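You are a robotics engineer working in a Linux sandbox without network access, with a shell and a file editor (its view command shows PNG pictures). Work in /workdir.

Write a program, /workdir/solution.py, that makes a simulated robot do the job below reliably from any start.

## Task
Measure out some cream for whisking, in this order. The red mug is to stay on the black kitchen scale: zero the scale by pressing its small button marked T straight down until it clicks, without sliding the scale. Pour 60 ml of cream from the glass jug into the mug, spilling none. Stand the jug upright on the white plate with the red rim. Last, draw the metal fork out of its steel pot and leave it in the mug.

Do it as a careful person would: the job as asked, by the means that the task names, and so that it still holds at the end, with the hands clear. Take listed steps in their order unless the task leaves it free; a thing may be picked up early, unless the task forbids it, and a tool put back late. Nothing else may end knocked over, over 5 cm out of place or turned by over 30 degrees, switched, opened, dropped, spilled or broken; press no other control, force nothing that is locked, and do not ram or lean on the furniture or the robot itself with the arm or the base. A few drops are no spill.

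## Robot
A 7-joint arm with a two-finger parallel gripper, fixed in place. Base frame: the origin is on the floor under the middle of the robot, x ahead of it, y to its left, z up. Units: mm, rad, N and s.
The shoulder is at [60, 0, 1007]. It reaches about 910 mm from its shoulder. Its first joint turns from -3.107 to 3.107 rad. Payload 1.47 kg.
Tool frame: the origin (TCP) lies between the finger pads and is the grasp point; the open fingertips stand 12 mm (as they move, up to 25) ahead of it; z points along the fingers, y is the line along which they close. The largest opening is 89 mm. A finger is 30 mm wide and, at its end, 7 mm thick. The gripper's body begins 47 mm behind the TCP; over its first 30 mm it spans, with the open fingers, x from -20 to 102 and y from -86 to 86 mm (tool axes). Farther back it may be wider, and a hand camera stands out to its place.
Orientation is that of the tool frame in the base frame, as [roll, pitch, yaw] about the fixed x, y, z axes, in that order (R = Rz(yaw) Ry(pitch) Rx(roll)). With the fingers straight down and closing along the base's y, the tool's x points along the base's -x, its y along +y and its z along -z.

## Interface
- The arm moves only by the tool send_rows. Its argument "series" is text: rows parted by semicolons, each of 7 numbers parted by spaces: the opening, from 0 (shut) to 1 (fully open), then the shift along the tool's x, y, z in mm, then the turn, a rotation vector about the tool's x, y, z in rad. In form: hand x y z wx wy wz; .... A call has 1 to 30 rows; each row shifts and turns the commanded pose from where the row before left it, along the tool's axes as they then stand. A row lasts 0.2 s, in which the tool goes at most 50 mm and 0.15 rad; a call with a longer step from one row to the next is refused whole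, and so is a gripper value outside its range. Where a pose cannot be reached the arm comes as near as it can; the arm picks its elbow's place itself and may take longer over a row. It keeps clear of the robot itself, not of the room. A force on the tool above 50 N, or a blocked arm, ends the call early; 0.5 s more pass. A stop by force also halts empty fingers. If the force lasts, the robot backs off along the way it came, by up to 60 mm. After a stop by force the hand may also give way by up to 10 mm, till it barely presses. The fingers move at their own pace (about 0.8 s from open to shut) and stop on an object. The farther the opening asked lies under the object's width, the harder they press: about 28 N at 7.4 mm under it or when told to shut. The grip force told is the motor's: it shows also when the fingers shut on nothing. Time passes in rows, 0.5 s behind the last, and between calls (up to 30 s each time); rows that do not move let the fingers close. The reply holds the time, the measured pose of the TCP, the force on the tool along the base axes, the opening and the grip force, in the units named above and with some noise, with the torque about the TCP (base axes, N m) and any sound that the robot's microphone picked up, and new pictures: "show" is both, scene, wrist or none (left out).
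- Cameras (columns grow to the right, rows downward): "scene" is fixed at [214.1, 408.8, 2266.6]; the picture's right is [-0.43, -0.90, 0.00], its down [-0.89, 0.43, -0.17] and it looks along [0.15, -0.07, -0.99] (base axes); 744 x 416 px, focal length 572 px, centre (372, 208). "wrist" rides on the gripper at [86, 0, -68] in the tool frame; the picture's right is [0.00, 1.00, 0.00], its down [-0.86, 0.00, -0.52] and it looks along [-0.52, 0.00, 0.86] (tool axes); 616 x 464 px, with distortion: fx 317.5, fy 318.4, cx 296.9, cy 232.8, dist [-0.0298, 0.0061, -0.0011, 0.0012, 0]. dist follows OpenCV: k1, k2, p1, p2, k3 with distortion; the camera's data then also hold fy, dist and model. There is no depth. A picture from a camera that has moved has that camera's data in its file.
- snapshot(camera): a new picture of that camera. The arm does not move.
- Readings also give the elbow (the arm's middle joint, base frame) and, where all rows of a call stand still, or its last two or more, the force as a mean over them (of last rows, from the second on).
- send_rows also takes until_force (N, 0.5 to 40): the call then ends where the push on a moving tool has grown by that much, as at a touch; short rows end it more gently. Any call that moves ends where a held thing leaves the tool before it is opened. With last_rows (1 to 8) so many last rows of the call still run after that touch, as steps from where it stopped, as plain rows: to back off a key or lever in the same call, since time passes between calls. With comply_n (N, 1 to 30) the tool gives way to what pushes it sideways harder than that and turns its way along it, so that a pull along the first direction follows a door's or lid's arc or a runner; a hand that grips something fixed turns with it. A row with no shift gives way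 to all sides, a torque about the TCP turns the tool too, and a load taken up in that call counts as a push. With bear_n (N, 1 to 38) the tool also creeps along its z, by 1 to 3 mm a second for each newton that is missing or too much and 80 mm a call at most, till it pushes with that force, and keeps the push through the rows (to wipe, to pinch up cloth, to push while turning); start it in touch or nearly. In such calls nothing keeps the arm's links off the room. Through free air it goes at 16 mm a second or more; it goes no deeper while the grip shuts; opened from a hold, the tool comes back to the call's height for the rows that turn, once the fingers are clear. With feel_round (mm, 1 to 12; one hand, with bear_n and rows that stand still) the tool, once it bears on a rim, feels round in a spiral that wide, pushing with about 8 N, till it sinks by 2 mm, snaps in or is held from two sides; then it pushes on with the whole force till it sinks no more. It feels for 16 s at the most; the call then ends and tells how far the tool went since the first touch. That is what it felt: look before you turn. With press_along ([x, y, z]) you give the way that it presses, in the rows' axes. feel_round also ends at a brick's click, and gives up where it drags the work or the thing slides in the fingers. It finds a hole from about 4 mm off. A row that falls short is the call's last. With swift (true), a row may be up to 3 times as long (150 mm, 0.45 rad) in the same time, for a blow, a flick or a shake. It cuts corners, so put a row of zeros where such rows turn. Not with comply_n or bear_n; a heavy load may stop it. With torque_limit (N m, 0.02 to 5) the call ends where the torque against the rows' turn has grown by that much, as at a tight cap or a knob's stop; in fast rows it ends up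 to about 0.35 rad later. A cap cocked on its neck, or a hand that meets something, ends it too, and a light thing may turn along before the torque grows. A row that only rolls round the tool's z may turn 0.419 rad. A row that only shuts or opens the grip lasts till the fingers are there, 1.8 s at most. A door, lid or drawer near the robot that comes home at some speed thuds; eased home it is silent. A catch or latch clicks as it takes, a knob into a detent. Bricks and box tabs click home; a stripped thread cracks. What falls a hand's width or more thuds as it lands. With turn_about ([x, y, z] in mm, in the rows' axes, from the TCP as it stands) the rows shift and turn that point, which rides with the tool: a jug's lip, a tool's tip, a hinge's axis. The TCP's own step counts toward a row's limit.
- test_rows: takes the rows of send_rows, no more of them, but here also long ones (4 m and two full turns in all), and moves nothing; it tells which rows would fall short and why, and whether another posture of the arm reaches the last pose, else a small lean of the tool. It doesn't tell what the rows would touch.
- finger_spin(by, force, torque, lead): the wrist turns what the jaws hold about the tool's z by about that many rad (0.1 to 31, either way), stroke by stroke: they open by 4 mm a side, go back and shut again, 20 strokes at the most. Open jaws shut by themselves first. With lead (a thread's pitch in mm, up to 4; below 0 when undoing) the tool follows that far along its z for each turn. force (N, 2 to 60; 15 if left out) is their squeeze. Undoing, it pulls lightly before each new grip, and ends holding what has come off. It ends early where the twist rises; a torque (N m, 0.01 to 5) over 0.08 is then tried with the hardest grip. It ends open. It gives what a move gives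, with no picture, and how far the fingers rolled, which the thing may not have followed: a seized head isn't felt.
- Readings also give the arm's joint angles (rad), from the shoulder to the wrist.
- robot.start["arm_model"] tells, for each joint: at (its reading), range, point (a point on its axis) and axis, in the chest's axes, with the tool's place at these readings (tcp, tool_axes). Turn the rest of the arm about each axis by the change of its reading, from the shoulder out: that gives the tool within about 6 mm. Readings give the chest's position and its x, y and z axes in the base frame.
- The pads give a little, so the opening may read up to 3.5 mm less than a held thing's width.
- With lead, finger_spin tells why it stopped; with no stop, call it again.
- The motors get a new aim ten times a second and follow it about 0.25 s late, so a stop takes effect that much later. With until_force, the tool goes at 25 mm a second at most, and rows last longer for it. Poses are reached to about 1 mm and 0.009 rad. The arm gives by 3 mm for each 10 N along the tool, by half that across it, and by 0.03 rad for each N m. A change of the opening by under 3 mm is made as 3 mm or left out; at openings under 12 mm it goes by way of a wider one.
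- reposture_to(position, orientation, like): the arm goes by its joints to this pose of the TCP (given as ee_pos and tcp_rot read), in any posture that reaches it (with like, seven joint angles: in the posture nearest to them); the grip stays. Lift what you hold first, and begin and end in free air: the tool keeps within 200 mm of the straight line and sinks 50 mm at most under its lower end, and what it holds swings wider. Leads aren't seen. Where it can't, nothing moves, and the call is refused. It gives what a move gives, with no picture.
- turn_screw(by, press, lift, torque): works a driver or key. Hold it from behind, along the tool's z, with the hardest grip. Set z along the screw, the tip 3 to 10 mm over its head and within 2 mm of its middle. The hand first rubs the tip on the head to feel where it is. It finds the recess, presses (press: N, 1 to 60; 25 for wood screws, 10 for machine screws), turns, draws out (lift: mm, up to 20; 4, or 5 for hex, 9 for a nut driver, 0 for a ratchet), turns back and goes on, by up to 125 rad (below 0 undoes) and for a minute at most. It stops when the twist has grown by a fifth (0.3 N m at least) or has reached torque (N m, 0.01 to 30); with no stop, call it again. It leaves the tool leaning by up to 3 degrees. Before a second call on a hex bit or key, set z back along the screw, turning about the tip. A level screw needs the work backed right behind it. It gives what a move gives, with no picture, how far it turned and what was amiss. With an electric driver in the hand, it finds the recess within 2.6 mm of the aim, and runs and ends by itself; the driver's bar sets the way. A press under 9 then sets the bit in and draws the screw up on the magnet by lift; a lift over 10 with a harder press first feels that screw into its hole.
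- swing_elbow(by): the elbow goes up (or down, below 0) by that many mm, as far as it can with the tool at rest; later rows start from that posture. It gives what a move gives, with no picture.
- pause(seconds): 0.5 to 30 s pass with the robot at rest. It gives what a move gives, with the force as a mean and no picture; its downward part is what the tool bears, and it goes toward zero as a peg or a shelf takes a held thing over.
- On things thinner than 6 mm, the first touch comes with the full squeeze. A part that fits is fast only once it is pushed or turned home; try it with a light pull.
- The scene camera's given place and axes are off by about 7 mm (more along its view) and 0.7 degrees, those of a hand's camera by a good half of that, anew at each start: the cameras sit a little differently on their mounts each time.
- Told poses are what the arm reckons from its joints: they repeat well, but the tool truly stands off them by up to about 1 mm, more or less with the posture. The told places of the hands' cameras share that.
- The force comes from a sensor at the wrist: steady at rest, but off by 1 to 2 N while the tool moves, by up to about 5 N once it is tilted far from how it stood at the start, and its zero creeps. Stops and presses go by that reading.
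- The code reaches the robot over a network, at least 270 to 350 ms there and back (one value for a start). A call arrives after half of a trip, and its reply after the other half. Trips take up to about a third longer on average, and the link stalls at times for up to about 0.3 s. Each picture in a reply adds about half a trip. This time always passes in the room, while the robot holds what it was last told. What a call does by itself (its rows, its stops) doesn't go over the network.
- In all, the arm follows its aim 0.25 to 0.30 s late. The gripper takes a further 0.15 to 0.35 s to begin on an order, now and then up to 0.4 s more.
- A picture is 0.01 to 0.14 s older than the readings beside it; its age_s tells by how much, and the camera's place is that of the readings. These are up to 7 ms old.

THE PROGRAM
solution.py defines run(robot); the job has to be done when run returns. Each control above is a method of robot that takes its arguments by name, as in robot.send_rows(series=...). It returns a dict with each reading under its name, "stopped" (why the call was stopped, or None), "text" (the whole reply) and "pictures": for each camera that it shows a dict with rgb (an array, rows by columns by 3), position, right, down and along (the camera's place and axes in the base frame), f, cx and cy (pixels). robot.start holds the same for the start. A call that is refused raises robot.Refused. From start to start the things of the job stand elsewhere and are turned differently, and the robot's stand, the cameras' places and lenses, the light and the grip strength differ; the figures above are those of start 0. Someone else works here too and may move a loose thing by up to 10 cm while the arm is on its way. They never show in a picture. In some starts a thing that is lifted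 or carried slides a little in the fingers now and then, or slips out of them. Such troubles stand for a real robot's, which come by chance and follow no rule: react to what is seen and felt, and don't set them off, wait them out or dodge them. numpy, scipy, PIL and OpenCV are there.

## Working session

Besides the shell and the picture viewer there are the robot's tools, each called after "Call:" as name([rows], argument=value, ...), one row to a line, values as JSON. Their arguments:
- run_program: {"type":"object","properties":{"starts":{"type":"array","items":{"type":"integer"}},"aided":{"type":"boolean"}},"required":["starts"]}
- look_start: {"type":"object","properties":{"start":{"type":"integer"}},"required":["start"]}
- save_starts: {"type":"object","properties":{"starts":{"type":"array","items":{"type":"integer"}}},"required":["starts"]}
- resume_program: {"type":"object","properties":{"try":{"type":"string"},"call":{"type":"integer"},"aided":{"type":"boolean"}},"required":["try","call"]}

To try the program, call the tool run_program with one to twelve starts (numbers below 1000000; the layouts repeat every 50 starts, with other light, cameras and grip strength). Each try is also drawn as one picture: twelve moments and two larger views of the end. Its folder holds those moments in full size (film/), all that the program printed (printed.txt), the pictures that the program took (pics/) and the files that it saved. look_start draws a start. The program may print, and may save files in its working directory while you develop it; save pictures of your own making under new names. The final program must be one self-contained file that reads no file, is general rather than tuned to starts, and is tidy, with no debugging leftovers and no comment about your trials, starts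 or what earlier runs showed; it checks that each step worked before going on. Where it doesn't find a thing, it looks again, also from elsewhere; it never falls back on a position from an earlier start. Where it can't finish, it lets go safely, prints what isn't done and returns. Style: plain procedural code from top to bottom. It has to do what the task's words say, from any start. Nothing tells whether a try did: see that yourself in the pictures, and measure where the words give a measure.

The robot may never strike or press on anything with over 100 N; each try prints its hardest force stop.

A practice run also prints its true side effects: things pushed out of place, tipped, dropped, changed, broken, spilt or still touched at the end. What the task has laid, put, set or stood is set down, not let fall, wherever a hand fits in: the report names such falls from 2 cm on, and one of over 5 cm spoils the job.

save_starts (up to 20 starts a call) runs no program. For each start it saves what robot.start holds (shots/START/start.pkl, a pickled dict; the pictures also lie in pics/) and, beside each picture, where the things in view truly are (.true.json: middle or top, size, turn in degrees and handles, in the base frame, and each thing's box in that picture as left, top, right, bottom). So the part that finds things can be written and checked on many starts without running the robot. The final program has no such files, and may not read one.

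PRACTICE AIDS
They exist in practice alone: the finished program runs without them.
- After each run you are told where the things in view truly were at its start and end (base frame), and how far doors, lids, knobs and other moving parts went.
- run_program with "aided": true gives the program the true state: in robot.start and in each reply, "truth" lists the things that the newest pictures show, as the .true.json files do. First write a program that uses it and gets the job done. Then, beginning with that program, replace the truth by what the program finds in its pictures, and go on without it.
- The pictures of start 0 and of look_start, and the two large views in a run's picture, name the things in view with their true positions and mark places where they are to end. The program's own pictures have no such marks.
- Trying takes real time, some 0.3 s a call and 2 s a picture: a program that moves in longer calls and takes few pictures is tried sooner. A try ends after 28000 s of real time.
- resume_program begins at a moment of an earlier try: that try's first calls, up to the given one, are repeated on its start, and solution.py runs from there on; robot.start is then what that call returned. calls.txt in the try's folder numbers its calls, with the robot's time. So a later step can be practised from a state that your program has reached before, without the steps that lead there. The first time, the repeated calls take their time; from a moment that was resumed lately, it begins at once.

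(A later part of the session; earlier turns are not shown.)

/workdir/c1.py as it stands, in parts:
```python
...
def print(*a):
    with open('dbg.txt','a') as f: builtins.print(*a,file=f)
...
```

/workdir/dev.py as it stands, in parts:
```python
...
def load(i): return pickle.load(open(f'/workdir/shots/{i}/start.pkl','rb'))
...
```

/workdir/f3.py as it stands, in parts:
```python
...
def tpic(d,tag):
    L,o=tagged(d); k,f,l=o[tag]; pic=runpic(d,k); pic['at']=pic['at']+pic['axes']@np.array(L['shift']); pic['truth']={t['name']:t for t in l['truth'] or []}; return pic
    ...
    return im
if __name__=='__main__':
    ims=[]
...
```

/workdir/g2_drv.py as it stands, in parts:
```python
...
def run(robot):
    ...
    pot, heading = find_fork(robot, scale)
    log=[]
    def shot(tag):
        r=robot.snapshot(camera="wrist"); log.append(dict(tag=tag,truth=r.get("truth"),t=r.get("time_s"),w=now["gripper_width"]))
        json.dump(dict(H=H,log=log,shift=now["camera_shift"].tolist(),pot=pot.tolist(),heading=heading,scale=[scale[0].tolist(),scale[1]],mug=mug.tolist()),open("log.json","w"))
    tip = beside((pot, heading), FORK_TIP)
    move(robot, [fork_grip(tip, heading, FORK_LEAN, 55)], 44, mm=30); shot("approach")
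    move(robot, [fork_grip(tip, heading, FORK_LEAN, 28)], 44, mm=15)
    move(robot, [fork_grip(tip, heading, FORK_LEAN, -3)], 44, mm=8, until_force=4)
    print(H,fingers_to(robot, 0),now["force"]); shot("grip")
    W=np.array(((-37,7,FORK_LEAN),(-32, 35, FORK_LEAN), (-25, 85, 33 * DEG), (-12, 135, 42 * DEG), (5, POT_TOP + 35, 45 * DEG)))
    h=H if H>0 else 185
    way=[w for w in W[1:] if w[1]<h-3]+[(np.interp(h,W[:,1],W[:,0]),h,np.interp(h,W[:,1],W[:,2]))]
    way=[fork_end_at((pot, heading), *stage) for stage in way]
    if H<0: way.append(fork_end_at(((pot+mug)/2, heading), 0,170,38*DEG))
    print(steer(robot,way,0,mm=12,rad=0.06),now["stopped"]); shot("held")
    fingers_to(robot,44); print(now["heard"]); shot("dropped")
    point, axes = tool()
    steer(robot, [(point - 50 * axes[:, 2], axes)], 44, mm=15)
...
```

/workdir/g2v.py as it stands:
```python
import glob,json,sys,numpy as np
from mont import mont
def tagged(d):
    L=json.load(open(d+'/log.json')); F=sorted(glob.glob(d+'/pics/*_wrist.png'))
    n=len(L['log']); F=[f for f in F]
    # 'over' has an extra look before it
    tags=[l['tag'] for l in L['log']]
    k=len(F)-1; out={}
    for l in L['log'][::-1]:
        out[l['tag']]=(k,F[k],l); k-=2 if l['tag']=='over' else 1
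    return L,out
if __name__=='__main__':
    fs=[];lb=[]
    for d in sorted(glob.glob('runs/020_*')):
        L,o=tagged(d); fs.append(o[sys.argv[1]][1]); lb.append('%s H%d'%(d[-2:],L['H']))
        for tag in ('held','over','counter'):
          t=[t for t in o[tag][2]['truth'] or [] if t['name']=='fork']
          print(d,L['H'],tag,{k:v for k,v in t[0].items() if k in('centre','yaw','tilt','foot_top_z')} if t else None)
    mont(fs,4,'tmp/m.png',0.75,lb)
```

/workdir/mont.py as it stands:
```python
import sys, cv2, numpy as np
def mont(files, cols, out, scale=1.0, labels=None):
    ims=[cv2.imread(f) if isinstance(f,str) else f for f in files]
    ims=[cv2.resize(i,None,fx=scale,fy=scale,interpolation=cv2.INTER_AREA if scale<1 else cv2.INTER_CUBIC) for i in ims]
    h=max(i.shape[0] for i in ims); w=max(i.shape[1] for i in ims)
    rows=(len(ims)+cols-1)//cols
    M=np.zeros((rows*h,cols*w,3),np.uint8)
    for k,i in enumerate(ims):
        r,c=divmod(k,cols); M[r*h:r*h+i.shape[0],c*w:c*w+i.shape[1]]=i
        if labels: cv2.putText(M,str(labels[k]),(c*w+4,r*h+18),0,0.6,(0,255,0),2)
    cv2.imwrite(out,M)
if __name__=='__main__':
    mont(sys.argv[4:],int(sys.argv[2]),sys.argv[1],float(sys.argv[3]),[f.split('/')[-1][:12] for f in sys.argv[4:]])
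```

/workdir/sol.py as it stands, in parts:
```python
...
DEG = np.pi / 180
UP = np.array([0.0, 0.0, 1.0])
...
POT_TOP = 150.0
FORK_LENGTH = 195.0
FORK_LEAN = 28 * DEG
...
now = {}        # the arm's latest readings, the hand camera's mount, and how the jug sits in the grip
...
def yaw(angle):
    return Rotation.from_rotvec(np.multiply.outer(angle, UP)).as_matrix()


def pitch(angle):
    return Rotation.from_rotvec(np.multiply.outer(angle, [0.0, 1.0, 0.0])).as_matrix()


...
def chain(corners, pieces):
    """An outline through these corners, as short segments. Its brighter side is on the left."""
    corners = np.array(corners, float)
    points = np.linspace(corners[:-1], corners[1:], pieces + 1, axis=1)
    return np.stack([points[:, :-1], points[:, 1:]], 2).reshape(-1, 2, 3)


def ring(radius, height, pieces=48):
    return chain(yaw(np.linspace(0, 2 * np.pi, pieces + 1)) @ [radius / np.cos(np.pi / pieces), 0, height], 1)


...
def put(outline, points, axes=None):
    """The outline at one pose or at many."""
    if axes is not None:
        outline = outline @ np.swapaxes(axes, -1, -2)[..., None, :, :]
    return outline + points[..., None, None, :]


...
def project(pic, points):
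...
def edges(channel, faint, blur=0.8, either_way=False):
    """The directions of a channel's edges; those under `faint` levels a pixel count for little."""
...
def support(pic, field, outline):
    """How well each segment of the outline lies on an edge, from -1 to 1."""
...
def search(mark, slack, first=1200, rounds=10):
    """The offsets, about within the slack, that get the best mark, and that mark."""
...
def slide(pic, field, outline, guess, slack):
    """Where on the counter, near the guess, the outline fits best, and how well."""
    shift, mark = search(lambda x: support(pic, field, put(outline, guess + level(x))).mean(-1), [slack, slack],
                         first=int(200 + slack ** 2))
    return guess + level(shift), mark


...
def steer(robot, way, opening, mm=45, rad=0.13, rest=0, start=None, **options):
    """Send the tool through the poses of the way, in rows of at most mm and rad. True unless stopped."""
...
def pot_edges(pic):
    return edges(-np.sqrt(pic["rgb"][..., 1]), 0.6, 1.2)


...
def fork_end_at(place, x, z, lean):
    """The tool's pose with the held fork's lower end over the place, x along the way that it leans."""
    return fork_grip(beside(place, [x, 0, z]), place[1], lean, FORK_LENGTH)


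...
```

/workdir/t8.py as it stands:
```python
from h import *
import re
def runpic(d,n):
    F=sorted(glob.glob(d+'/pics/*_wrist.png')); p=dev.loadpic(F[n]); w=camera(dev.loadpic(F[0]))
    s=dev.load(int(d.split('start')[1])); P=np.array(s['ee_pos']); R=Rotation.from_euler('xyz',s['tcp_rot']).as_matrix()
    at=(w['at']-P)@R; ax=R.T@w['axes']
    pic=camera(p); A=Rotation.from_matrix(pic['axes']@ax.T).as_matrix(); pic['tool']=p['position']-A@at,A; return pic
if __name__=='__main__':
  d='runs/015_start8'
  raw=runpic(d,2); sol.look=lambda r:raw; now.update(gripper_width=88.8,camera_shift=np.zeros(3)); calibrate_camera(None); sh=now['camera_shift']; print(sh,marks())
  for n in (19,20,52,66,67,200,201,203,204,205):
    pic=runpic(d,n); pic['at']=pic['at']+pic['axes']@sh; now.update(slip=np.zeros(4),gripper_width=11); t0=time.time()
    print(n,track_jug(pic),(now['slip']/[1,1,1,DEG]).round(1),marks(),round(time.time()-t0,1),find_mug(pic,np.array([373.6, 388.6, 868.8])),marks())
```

View /workdir/tmp/m.png

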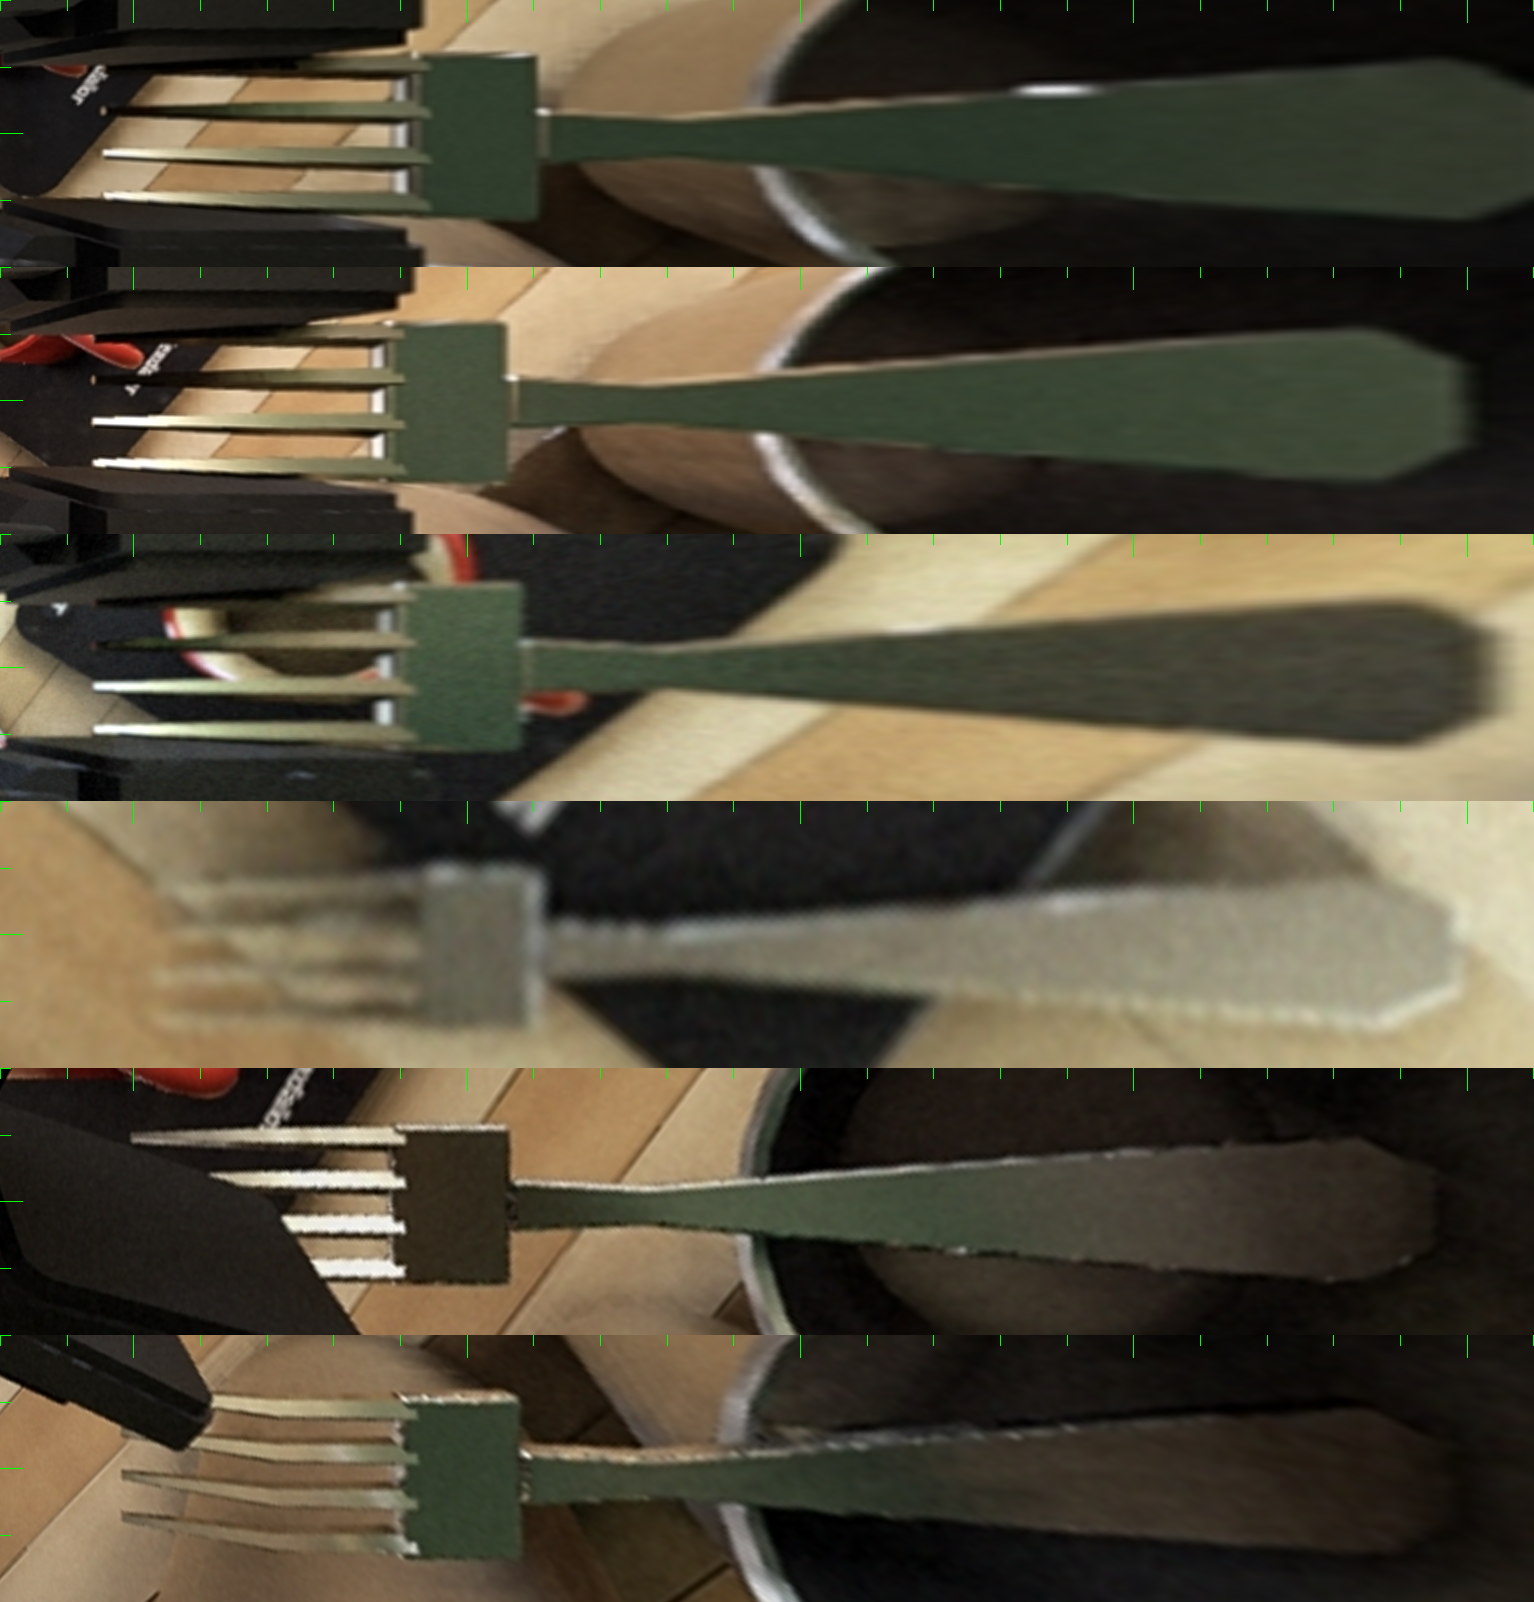

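```bash
cd /workdir && python - <<'E'
from g2v import tagged
L,o=tagged('runs/020_start24'); print([(l['tag'],l['w'],l['t']) for l in L['log']])
s=open('g2_drv.py').read()
a=s.index('    W=np.array')
s=s[:a].replace('FORK_LEAN, -3)','FORK_LEAN, -1)')+'''    W=((-32, 35, FORK_LEAN), (-28,60,30*DEG),(-25, 85, 33 * DEG),(-18,110,37*DEG), (-12, 135, 42 * DEG), (5, POT_TOP + 35, 45 * DEG))
    way=[fork_end_at((pot, heading), *stage) for stage in W]
    way+=[fork_end_at((p, heading), 0,175,32*DEG) for p in ((pot+mug)/2,mug,mug+15*UP,mug,(pot+mug)/2+20*UP,mug,mug+15*UP,mug)]
    for k,w in enumerate(way):
        ok=steer(robot,[w],0,mm=12,rad=0.06); shot("w%d"%k); log[-1]["pose"]=[now["ee_pos"],now["tcp_rot"]]
        if not ok or now["gripper_width"]<3: print("lost",k,now["stopped"]); break
    shot("last")
'''
open('g3_drv.py','w').write(s)
E
cat sol.py g3_drv.py > solution.py; python -c "import solution"
```

```text
[('approach', 44.1, None), ('grip', 24.0, None), ('held', 24.0, None), ('dropped', 44.1, None), ('over', 88.8, None), ('top', 88.8, None), ('front', 88.8, None), ('left', 88.8, None), ('right', 88.8, None), ('counter', 88.8, None)]
```

Call:
run_program(starts=[4,8,13,14,24,28,54,63], aided=true)

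```text
start 4: the program ran to its end; ended at 66 s after 48 calls; force stops 0; side effects: fork is still touched; picture: runs/021_start4/film.png
truly, at the start (base frame, mm): kitchen scale tare button middle [409.0, 275.0, 889.0], slid to -0.0 (shut 0.0, open 2.0); cream jug middle [282.0, 603.0, 935.0], turned 75.0 degrees; mug middle [458.0, 401.0, 934.0], turned 45.0 degrees; dessert plate middle [603.0, 166.0, 882.0], turned 167.0 degrees; fork middle [551.0, 613.0, 964.0], turned -101.0 degrees; kitchen scale middle [431.0, 375.0, 879.0], turned -45.0 degrees
truly, at the end (base frame, mm): kitchen scale tare button middle [409.0, 275.0, 889.0], slid to -0.0 (shut 0.0, open 2.0); cream jug middle [282.0, 603.0, 935.0], turned 75.0 degrees; mug middle [458.0, 401.0, 934.0], turned 45.0 degrees; dessert plate middle [603.0, 166.0, 882.0], turned 167.0 degrees; fork middle [434.0, 331.0, 1125.0], turned -101.0 degrees; kitchen scale middle [431.0, 375.0, 879.0], turned -45.0 degrees; wooden spoon middle [633.0, 513.0, 1028.0], turned 120.0 degrees; wooden spatula middle [638.0, 553.0, 1029.0], turned 65.0 degrees; utensil pot middle [622.0, 523.0, 955.0], turned -45.0 degrees
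truly, parts that move: kitchen scale tare button slides from 0 (shut) to 2 (open) mm: -0 at the start, -0 to -0 on the way, -0 at the end
95 23.9 [-0.7, -0.5, 0.3]

start 8: the program ran to its end; ended at 59 s after 48 calls; force stops 0; side effects: fork is still touched; picture: runs/021_start8/film.png
truly, at the start (base frame, mm): kitchen scale tare button middle [339.0, 275.0, 889.0], slid to -0.0 (shut 0.0, open 2.0); cream jug middle [223.0, 490.0, 935.0], turned -53.0 degrees; mug middle [387.0, 401.0, 934.0], turned 45.0 degrees; dessert plate middle [535.0, 146.0, 882.0], turned 26.0 degrees; fork middle [480.0, 613.0, 964.0], turned -101.0 degrees; kitchen scale middle [361.0, 375.0, 879.0], turned -45.0 degrees
truly, at the end (base frame, mm): cream jug middle [223.0, 490.0, 935.0], turned -53.0 degrees; mug middle [387.0, 401.0, 934.0], turned 45.0 degrees; dessert plate middle [535.0, 146.0, 882.0], turned 26.0 degrees; fork middle [365.0, 335.0, 1128.0], turned -100.0 degrees; kitchen scale middle [361.0, 375.0, 879.0], turned -45.0 degrees; wooden spoon middle [562.0, 513.0, 1028.0], turned 120.0 degrees; wooden spatula middle [567.0, 553.0, 1029.0], turned 65.0 degrees; utensil pot middle [552.0, 523.0, 955.0], turned -45.0 degrees
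truly, parts that move: kitchen scale tare button slides from 0 (shut) to 2 (open) mm: -0 at the start, -0 to -0 on the way, -0 at the end
140 24.0 [0.1, 0.4, 0.1]

start 13: the program ran to its end; ended at 61 s after 48 calls; force stops 0; side effects: fork is still touched; picture: runs/021_start13/film.png
truly, at the start (base frame, mm): kitchen scale tare button middle [374.0, 240.0, 889.0], slid to -0.0 (shut 0.0, open 2.0); cream jug middle [155.0, 387.0, 935.0], turned 49.0 degrees; mug middle [422.0, 365.0, 934.0], turned 45.0 degrees; dessert plate middle [586.0, 175.0, 882.0], turned 43.0 degrees; fork middle [516.0, 578.0, 964.0], turned -101.0 degrees; kitchen scale middle [396.0, 339.0, 879.0], turned -45.0 degrees
truly, at the end (base frame, mm): kitchen scale tare button middle [374.0, 240.0, 889.0], slid to -0.0 (shut 0.0, open 2.0); cream jug middle [155.0, 387.0, 935.0], turned 49.0 degrees; mug middle [422.0, 365.0, 934.0], turned 45.0 degrees; dessert plate middle [586.0, 175.0, 882.0], turned 43.0 degrees; fork middle [401.0, 302.0, 1129.0], turned -101.0 degrees; kitchen scale middle [396.0, 339.0, 879.0], turned -45.0 degrees; wooden spoon middle [597.0, 478.0, 1028.0], turned 120.0 degrees; wooden spatula middle [603.0, 518.0, 1029.0], turned 65.0 degrees; utensil pot middle [587.0, 488.0, 955.0], turned -45.0 degrees
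truly, parts that move: kitchen scale tare button slides from 0 (shut) to 2 (open) mm: -0 at the start, -0 to -0 on the way, -0 at the end
95 24.0 [0.1, -0.1, 0.1]

start 14: the program ran to its end; ended at 63 s after 48 calls; force stops 0; side effects: fork is still touched; picture: runs/021_start14/film.png
truly, at the start (base frame, mm): kitchen scale tare button middle [409.0, 275.0, 889.0], slid to -0.0 (shut 0.0, open 2.0); cream jug middle [348.0, 506.0, 935.0], turned -130.0 degrees; mug middle [458.0, 401.0, 934.0], turned 45.0 degrees; dessert plate middle [584.0, 177.0, 882.0], turned 37.0 degrees; fork middle [551.0, 613.0, 964.0], turned -101.0 degrees; kitchen scale middle [431.0, 375.0, 879.0], turned -45.0 degrees
truly, at the end (base frame, mm): kitchen scale tare button middle [409.0, 275.0, 889.0], slid to -0.0 (shut 0.0, open 2.0); cream jug middle [348.0, 506.0, 935.0], turned -130.0 degrees; mug middle [458.0, 401.0, 934.0], turned 45.0 degrees; dessert plate middle [584.0, 177.0, 882.0], turned 37.0 degrees; fork middle [437.0, 335.0, 1127.0], turned -101.0 degrees; kitchen scale middle [431.0, 375.0, 879.0], turned -45.0 degrees; wooden spoon middle [633.0, 513.0, 1028.0], turned 120.0 degrees; wooden spatula middle [638.0, 553.0, 1029.0], turned 65.0 degrees; utensil pot middle [622.0, 523.0, 955.0], turned -45.0 degrees
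truly, parts that move: kitchen scale tare button slides from 0 (shut) to 2 (open) mm: -0 at the start, -0 to -0 on the way, -0 at the end
50 23.9 [0.0, -1.1, 0.1]

start 24: the program ran to its end; ended at 65 s after 48 calls; force stops 0; side effects: fork is still touched; picture: runs/021_start24/film.png
truly, at the start (base frame, mm): kitchen scale tare button middle [384.0, -45.0, 889.0], slid to -0.0 (shut 0.0, open 2.0); cream jug middle [577.0, 198.0, 935.0], turned -127.0 degrees; mug middle [507.0, 10.0, 934.0], turned 0.0 degrees; dessert plate middle [585.0, -268.0, 882.0], turned 22.0 degrees; fork middle [723.0, 94.0, 964.0], turned -146.0 degrees; kitchen scale middle [470.0, 10.0, 879.0], turned -90.0 degrees
truly, at the end (base frame, mm): cream jug middle [577.0, 198.0, 935.0], turned -127.0 degrees; mug middle [507.0, 10.0, 934.0], turned 0.0 degrees; dessert plate middle [585.0, -268.0, 882.0], turned 22.0 degrees; fork middle [438.0, -24.0, 1123.0], turned -144.0 degrees; kitchen scale middle [470.0, 10.0, 879.0], turned -90.0 degrees; wooden spoon middle [710.0, -34.0, 1028.0], turned 75.0 degrees; wooden spatula middle [742.0, -10.0, 1029.0], turned 20.0 degrees; utensil pot middle [710.0, -20.0, 955.0], turned -90.0 degrees
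truly, parts that move: kitchen scale tare button slides from 0 (shut) to 2 (open) mm: -0 at the start, -0 to -0 on the way, -0 at the end
80 24.0 [0.3, -0.1, -0.1]

start 28: the program ran to its end; ended at 67 s after 48 calls; force stops 0; side effects: fork is still touched; picture: runs/021_start28/film.png
truly, at the start (base frame, mm): kitchen scale tare button middle [409.0, 275.0, 889.0], slid to -0.0 (shut 0.0, open 2.0); cream jug middle [362.0, 610.0, 935.0], turned 50.0 degrees; mug middle [458.0, 401.0, 934.0], turned 45.0 degrees; dessert plate middle [517.0, 135.0, 882.0], turned 41.0 degrees; fork middle [551.0, 613.0, 964.0], turned -101.0 degrees; kitchen scale middle [431.0, 375.0, 879.0], turned -45.0 degrees
truly, at the end (base frame, mm): kitchen scale tare button middle [409.0, 275.0, 889.0], slid to -0.0 (shut 0.0, open 2.0); cream jug middle [362.0, 610.0, 935.0], turned 50.0 degrees; mug middle [458.0, 401.0, 934.0], turned 45.0 degrees; dessert plate middle [517.0, 135.0, 882.0], turned 41.0 degrees; fork middle [436.0, 328.0, 1120.0], turned -101.0 degrees; kitchen scale middle [431.0, 375.0, 879.0], turned -45.0 degrees; wooden spoon middle [633.0, 513.0, 1028.0], turned 120.0 degrees; wooden spatula middle [638.0, 553.0, 1029.0], turned 65.0 degrees; utensil pot middle [622.0, 523.0, 955.0], turned -45.0 degrees
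truly, parts that move: kitchen scale tare button slides from 0 (shut) to 2 (open) mm: -0 at the start, -0 to -0 on the way, -0 at the end
140 23.9 [2.9, -2.2, 0.9]

start 54: the program ran to its end; ended at 63 s after 48 calls; force stops 0; side effects: fork is still touched; picture: runs/021_start54/film.png
truly, at the start (base frame, mm): kitchen scale tare button middle [409.0, 275.0, 889.0], slid to -0.0 (shut 0.0, open 2.0); cream jug middle [282.0, 603.0, 935.0], turned 75.0 degrees; mug middle [458.0, 401.0, 934.0], turned 45.0 degrees; dessert plate middle [603.0, 166.0, 882.0], turned 167.0 degrees; fork middle [551.0, 613.0, 964.0], turned -101.0 degrees; kitchen scale middle [431.0, 375.0, 879.0], turned -45.0 degrees
truly, at the end (base frame, mm): kitchen scale tare button middle [409.0, 275.0, 889.0], slid to -0.0 (shut 0.0, open 2.0); cream jug middle [282.0, 603.0, 935.0], turned 75.0 degrees; mug middle [458.0, 401.0, 934.0], turned 45.0 degrees; dessert plate middle [603.0, 166.0, 882.0], turned 167.0 degrees; fork middle [437.0, 337.0, 1129.0], turned -101.0 degrees; kitchen scale middle [431.0, 375.0, 879.0], turned -45.0 degrees; wooden spoon middle [633.0, 513.0, 1028.0], turned 120.0 degrees; wooden spatula middle [638.0, 553.0, 1029.0], turned 65.0 degrees; utensil pot middle [622.0, 523.0, 955.0], turned -45.0 degrees
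truly, parts that move: kitchen scale tare button slides from 0 (shut) to 2 (open) mm: -0 at the start, -0 to -0 on the way, -0 at the end
140 24.0 [-0.4, 0.5, -1.6]

start 63: the program ran to its end; ended at 66 s after 48 calls; force stops 0; side effects: fork is still touched; picture: runs/021_start63/film.png
truly, at the start (base frame, mm): kitchen scale tare button middle [374.0, 240.0, 889.0], slid to -0.0 (shut 0.0, open 2.0); cream jug middle [155.0, 387.0, 935.0], turned 49.0 degrees; mug middle [422.0, 365.0, 934.0], turned 45.0 degrees; dessert plate middle [586.0, 175.0, 882.0], turned 43.0 degrees; fork middle [516.0, 578.0, 964.0], turned -101.0 degrees; kitchen scale middle [396.0, 339.0, 879.0], turned -45.0 degrees
truly, at the end (base frame, mm): kitchen scale tare button middle [374.0, 240.0, 889.0], slid to -0.0 (shut 0.0, open 2.0); cream jug middle [155.0, 387.0, 935.0], turned 49.0 degrees; mug middle [422.0, 365.0, 934.0], turned 45.0 degrees; dessert plate middle [586.0, 175.0, 882.0], turned 43.0 degrees; fork middle [399.0, 298.0, 1127.0], turned -100.0 degrees; kitchen scale middle [396.0, 339.0, 879.0], turned -45.0 degrees; wooden spoon middle [597.0, 478.0, 1028.0], turned 120.0 degrees; wooden spatula middle [603.0, 518.0, 1029.0], turned 65.0 degrees; utensil pot middle [587.0, 488.0, 955.0], turned -45.0 degrees
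truly, parts that move: kitchen scale tare button slides from 0 (shut) to 2 (open) mm: -0 at the start, -0 to -0 on the way, -0 at the end
140 24.1 [0.0, 0.2, 0.6]
```

```bash
cd /workdir && cat > f4.py <<'E'
import json,glob,numpy as np,sys
from scipy.spatial.transform import Rotation
for d in sorted(glob.glob('runs/021_*')):
    L=json.load(open(d+'/log.json')); s=''
    for l in L['log']:
        if 'pose' in l:
            t=[t for t in l['truth'] if t['name']=='fork']
            if t:
                c=(np.array(t[0]['centre'])-l['pose'][0])@Rotation.from_euler('xyz',l['pose'][1]).as_matrix(); s+=' (%d,%d)'%(round(c[0]),round(c[2]))
    print(d[-7:],s)
E
python f4.py; python - <<'E'
from g2v import *
fs=[];lb=[]
for n in (24,28):
    L,o=tagged('runs/020_start%d'%n)
    for t in ('grip','held','dropped'): fs.append(o[t][1]); lb.append('%d %s'%(n,t))
mont(fs,3,'tmp/m.png',0.9,lb)
E
```

```text
start13  (-2,96) (-1,96) (-1,96) (-2,96) (-1,96) (-1,96) (-1,95) (-1,96) (-1,96) (-2,96) (-2,96) (-2,95) (-1,96) (-1,95)
start14  (0,96) (1,96) (0,95) (1,96) (0,95) (0,95) (1,95) (-3,96) (-3,97) (-3,97) (-2,97) (-2,96) (-3,97) (-3,96)
start24  (2,95) (2,96) (3,95) (2,95) (2,95) (-2,96) (-1,95) (-9,97) (-9,96) (-8,96) (-9,96) (-9,96) (-8,96) (-9,97)
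start28  (1,95) (1,96) (1,97) (1,96) (2,96) (2,96) (2,95) (-5,97) (-6,98) (-11,99) (-11,99) (-10,99) (-10,99) (-11,100)
_start4  (1,96) (1,95) (1,95) (1,96) (1,95) (-4,96) (-5,96) (-4,95) (-6,97) (-5,96) (-5,96) (-4,97) (-5,96) (-5,96)
start54  (1,96) (1,95) (2,96) (1,97) (1,96) (1,96) (2,96) (1,96) (1,97) (1,96) (1,96) (1,97) (1,96) (1,96)
start63  (3,95) (3,96) (4,95) (3,95) (4,95) (0,95) (0,95) (0,95) (0,95) (0,96) (0,96) (0,95) (0,95) (-1,95)
_start8  (1,95) (1,95) (2,95) (1,95) (2,94) (1,95) (-1,95) (-1,95) (-1,96) (-2,95) (-2,95) (-1,95) (-1,95) (-2,95)
```

View /workdir/tmp/m.png

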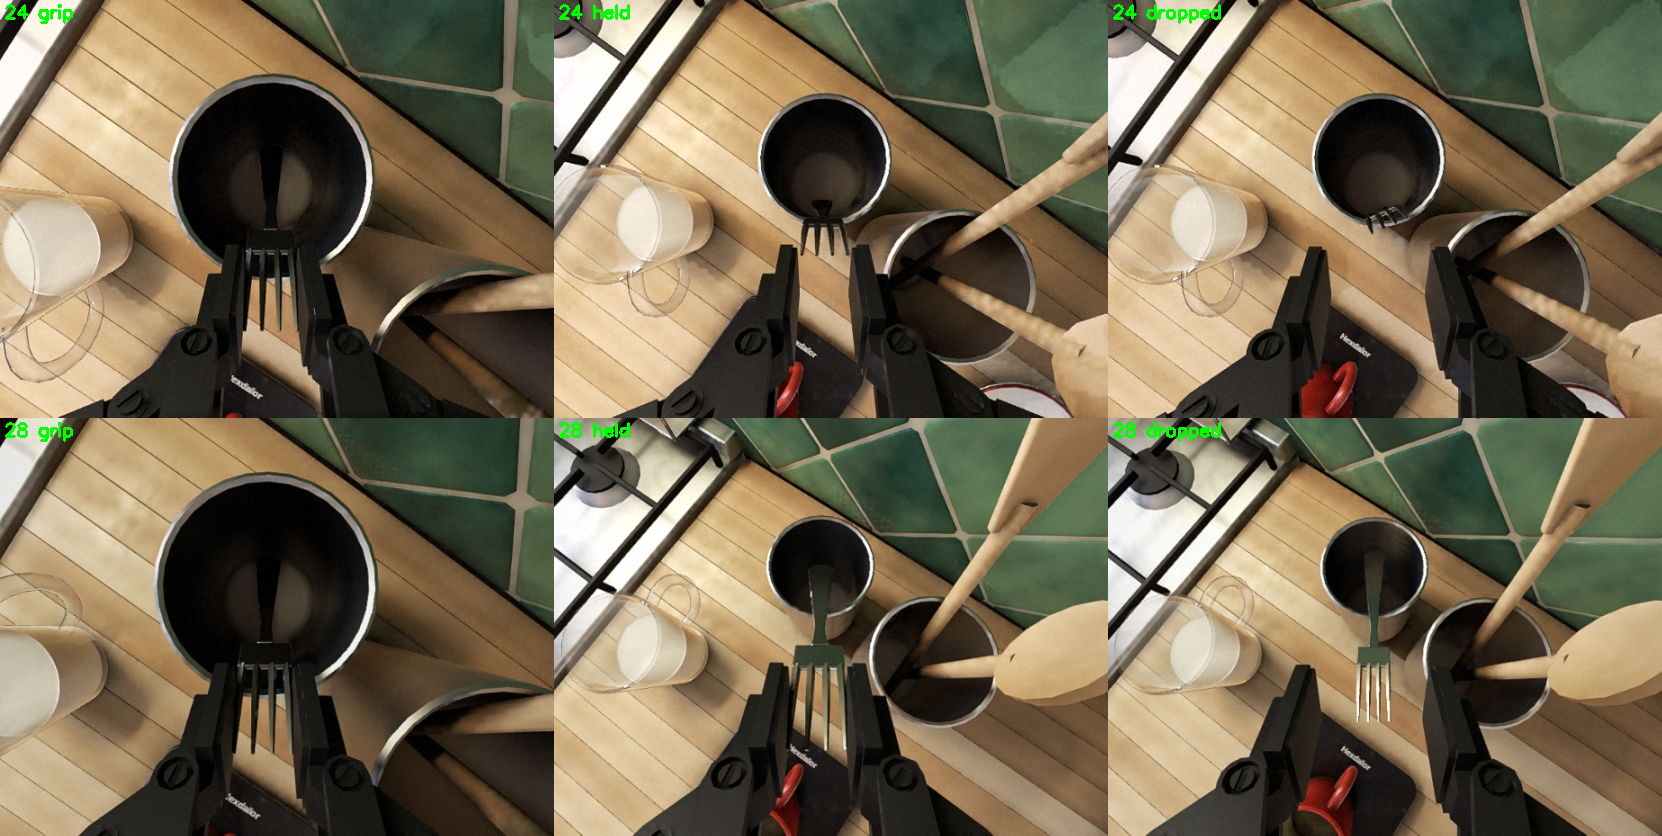

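```bash
cd /workdir && cat > f5.py <<'E'
from f3 import *
import itertools
def unit(v): return v/np.linalg.norm(v,axis=-1,keepdims=True)
def fork_outline():
    half=[chain([[-4,y+0.6*k,1],[0,y+1.1*k,20],[0,y+1.3*k,38]],3) for y in (3.3,9.8) for k in (-1,1)]
    half+=[chain([[0,12,39],[0,12,57],[0,4,57],[0,3.1,78]],3),chain([[0,3.1,78],[0,10.5,185]],10),chain([[0,10.5,185],[0,5.5,195],[0,0,195]],1),chain([[0,0,39],[0,9,39]],2)]
    half=np.vstack(half)
    return np.vstack([half,half*[1,-1,1]])
def leaning(x,vessel):
    bore,floor,top=vessel
    out=yaw(x[...,0])
    up=unit(out[...,0]*np.tan(x[...,1:2])+out[...,1]*np.tan(x[...,2:3])+UP)
    normal=unit(np.cross(up,out[...,1]))
    below=np.minimum((top-floor)/up[...,2:],2*bore/np.hypot(up[...,:1],up[...,1:2]+1e-6))
    tip=out[...,0]*(bore+x[...,4:5])+(top+x[...,5:6])*UP+(FORK_LENGTH-below)*up
    return tip,np.stack([normal*x[...,3:4],np.cross(normal,up),-up],-1)
def fork_edges(pic,blur=0.8,faint=0.35):
    return edges(np.sqrt(pic['rgb'][...,1]),faint,blur,either_way=True)
POT=(41.,7.,150.)
def marker(views,outline,blur,faint=0.35):
    fields=[fork_edges(p,blur,faint) for p,_ in views]
    def mark(x):
        pts=put(outline,*leaning(x,POT)); total=0
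        for (pic,pot),field in zip(views,fields):
            eye=pic['at']-pot; p=pts[...,0,:]
            share=np.clip((150-p[...,2:])/(eye[2]-p[...,2:]),0,1)
            seen=(share[...,0]==0)|(np.linalg.norm((p+share*(eye-p))[...,:2],axis=-1)<42)
            total=total+(support(pic,field,pts+pot)*seen).mean(-1)
        return total/len(views)
    return mark
def fit(views,faint=0.35):
    o=fork_outline(); head=o[o[:,1,2]<100]
    mid=np.array([0,28*DEG,0,0,0,0])
    m=marker(views,head,0.8,faint)
    x,k=search(lambda x:m(mid+x),[np.pi,30*DEG,12*DEG,1,1,1],30000,14)
    x=x+mid
    y,k2=search(lambda y:m(x+y),[12*DEG,5*DEG,8*DEG,1,2,3],3000,14)
    return x+y,k,k2
def true_tip(t):
    a=yaw(t['yaw']*DEG)@pitch((t['tilt']-90)*DEG if t['tilt']>90 else (90-t['tilt'])*DEG); return np.array(t['centre'])+97.5*a[:,2],a[:,2]
if __name__=='__main__':
  mouth=ring(43,150,32); ims=[]
  for n in range(20,32):
    d='runs/020_start%d'%n; L,_=tagged(d); V={}
    for tag in ('top','front','left','right'):
        pic=tpic(d,tag); pot,m=slide(pic,pot_edges(pic),mouth,np.array(L['pot']),20); V[tag]=(pic,pot)
    t=pic['truth'].get('fork'); s='%d'%n
    for combo in (('top',),('top','left'),('front','left'),('top','front','left')):
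        t0=time.time(); x,k,k2=fit([V[c] for c in combo]); tip,ax=leaning(x,POT)
        s+=' | %.2f %.2f'%(k,k2)
        if t: T,U=true_tip(t); s+=' e%3.0f a%2.0f'%(np.linalg.norm(tip+V['top'][1]-T),np.degrees(np.arccos(min(1,-ax[:,2]@U))))
    print(s,(x/[DEG,DEG,DEG,1,1,1]).round(1),round(time.time()-t0,1),flush=True)
    for c in ('top','front','left'):
        pic,pot=V[c]; im=np.uint8(pic['rgb'][...,::-1]).copy(); cx,cy=project(pic,pot+150*UP).astype(int)
        im=cv2.resize(cv2.getRectSubPix(im,(220,220),(float(cx),float(cy))),None,fx=1.4,fy=1.4,interpolation=cv2.INTER_CUBIC)
        for q in project(pic,put(fork_outline(),tip+pot,ax))[:,0]: cv2.circle(im,tuple(int(v) for v in (q-[cx,cy]+110)*1.4),0,(0,0,255))
        ims.append(im)
  mont(ims[:30],6,'tmp/m.png',1.0)
E
python f5.py
```

```text
20 | 0.61 0.68 e 61 a30 | 0.43 0.49 e  4 a 2 | 0.43 0.57 e 56 a24 | 0.40 0.44 e  3 a 0 [-98.8  27.9  -0.3   1.5  -4.    1.2] 4.7
21 | 0.59 0.60 e 68 a50 | 0.43 0.44 e  3 a 2 | 0.54 0.56 e 55 a20 | 0.40 0.40 e  8 a11 [-98.8  32.6  -0.3  -1.2  -2.1   0.5] 5.1
22 | 0.64 0.66 e 59 a33 | 0.50 0.52 e 81 a17 | 0.52 0.56 e 77 a36 | 0.48 0.49 e  3 a 1 [115.2  29.   -1.5  -1.2  -0.7   3.4] 5.8
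23 | 0.57 0.72 e 65 a29 | 0.59 0.59 e  5 a 2 | 0.51 0.59 e  4 a 2 | 0.54 0.56 e  4 a 2 [-59.1  25.2   9.   -1.3  -0.6   2.9] 5.8
24 | 0.59 0.68 e 42 a 8 | 0.46 0.50 e 22 a17 | 0.57 0.57 e 58 a20 | 0.35 0.38 e 68 a28 [-260.4   -6.3   28.9    0.     1.1    7.3] 3.9
25 | 0.54 0.66 e 64 a27 | 0.36 0.40 e  2 a 2 | 0.50 0.56 e 54 a20 | 0.37 0.37 e  5 a 3 [-97.8  26.8  -1.5  -0.2   0.3   0.9] 3.9
26 | 0.70 0.80 e 82 a36 | 0.50 0.52 e 94 a28 | 0.54 0.57 e 96 a43 | 0.49 0.52 e  2 a 1 [80.3 29.6  0.8 -1.4  0.2  4.2] 6.7
27 | 0.60 0.61 e  3 a 1 | 0.51 0.51 e  5 a 2 | 0.52 0.56 e 59 a20 | 0.49 0.50 e  6 a 3 [-99.   17.1   0.9   0.4  -3.5  -0.3] 7.0
28 | 0.55 0.62 e109 a47 | 0.51 0.51 e  1 a 1 | 0.56 0.56 e108 a50 | 0.45 0.50 e  3 a 1 [-1.005e+02  5.670e+01 -2.000e-01  1.400e+00  1.000e-01  3.900e+00] 6.8
29 | 0.60 0.76 e218 a 7 | 0.52 0.53 e184 a21 | 0.51 0.57 e201 a20 | 0.33 0.38 e234 a28 [-2.903e+02 -1.790e+01  2.330e+01 -1.000e-01 -2.000e-01  8.700e+00] 5.5
30 | 0.57 0.74 e107 a39 | 0.45 0.49 e 86 a43 | 0.44 0.55 e 89 a63 | 0.36 0.37 e103 a61 [-48.9 -13.1 -18.3  -0.    1.9   3.8] 4.0
31 | 0.59 0.64 e210 a102 | 0.50 0.50 e206 a109 | 0.53 0.56 e216 a108 | 0.34 0.37 e236 a92 [-2.204e+02 -1.190e+01  1.910e+01 -1.000e-01  2.000e+00  2.000e-01] 4.6
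```

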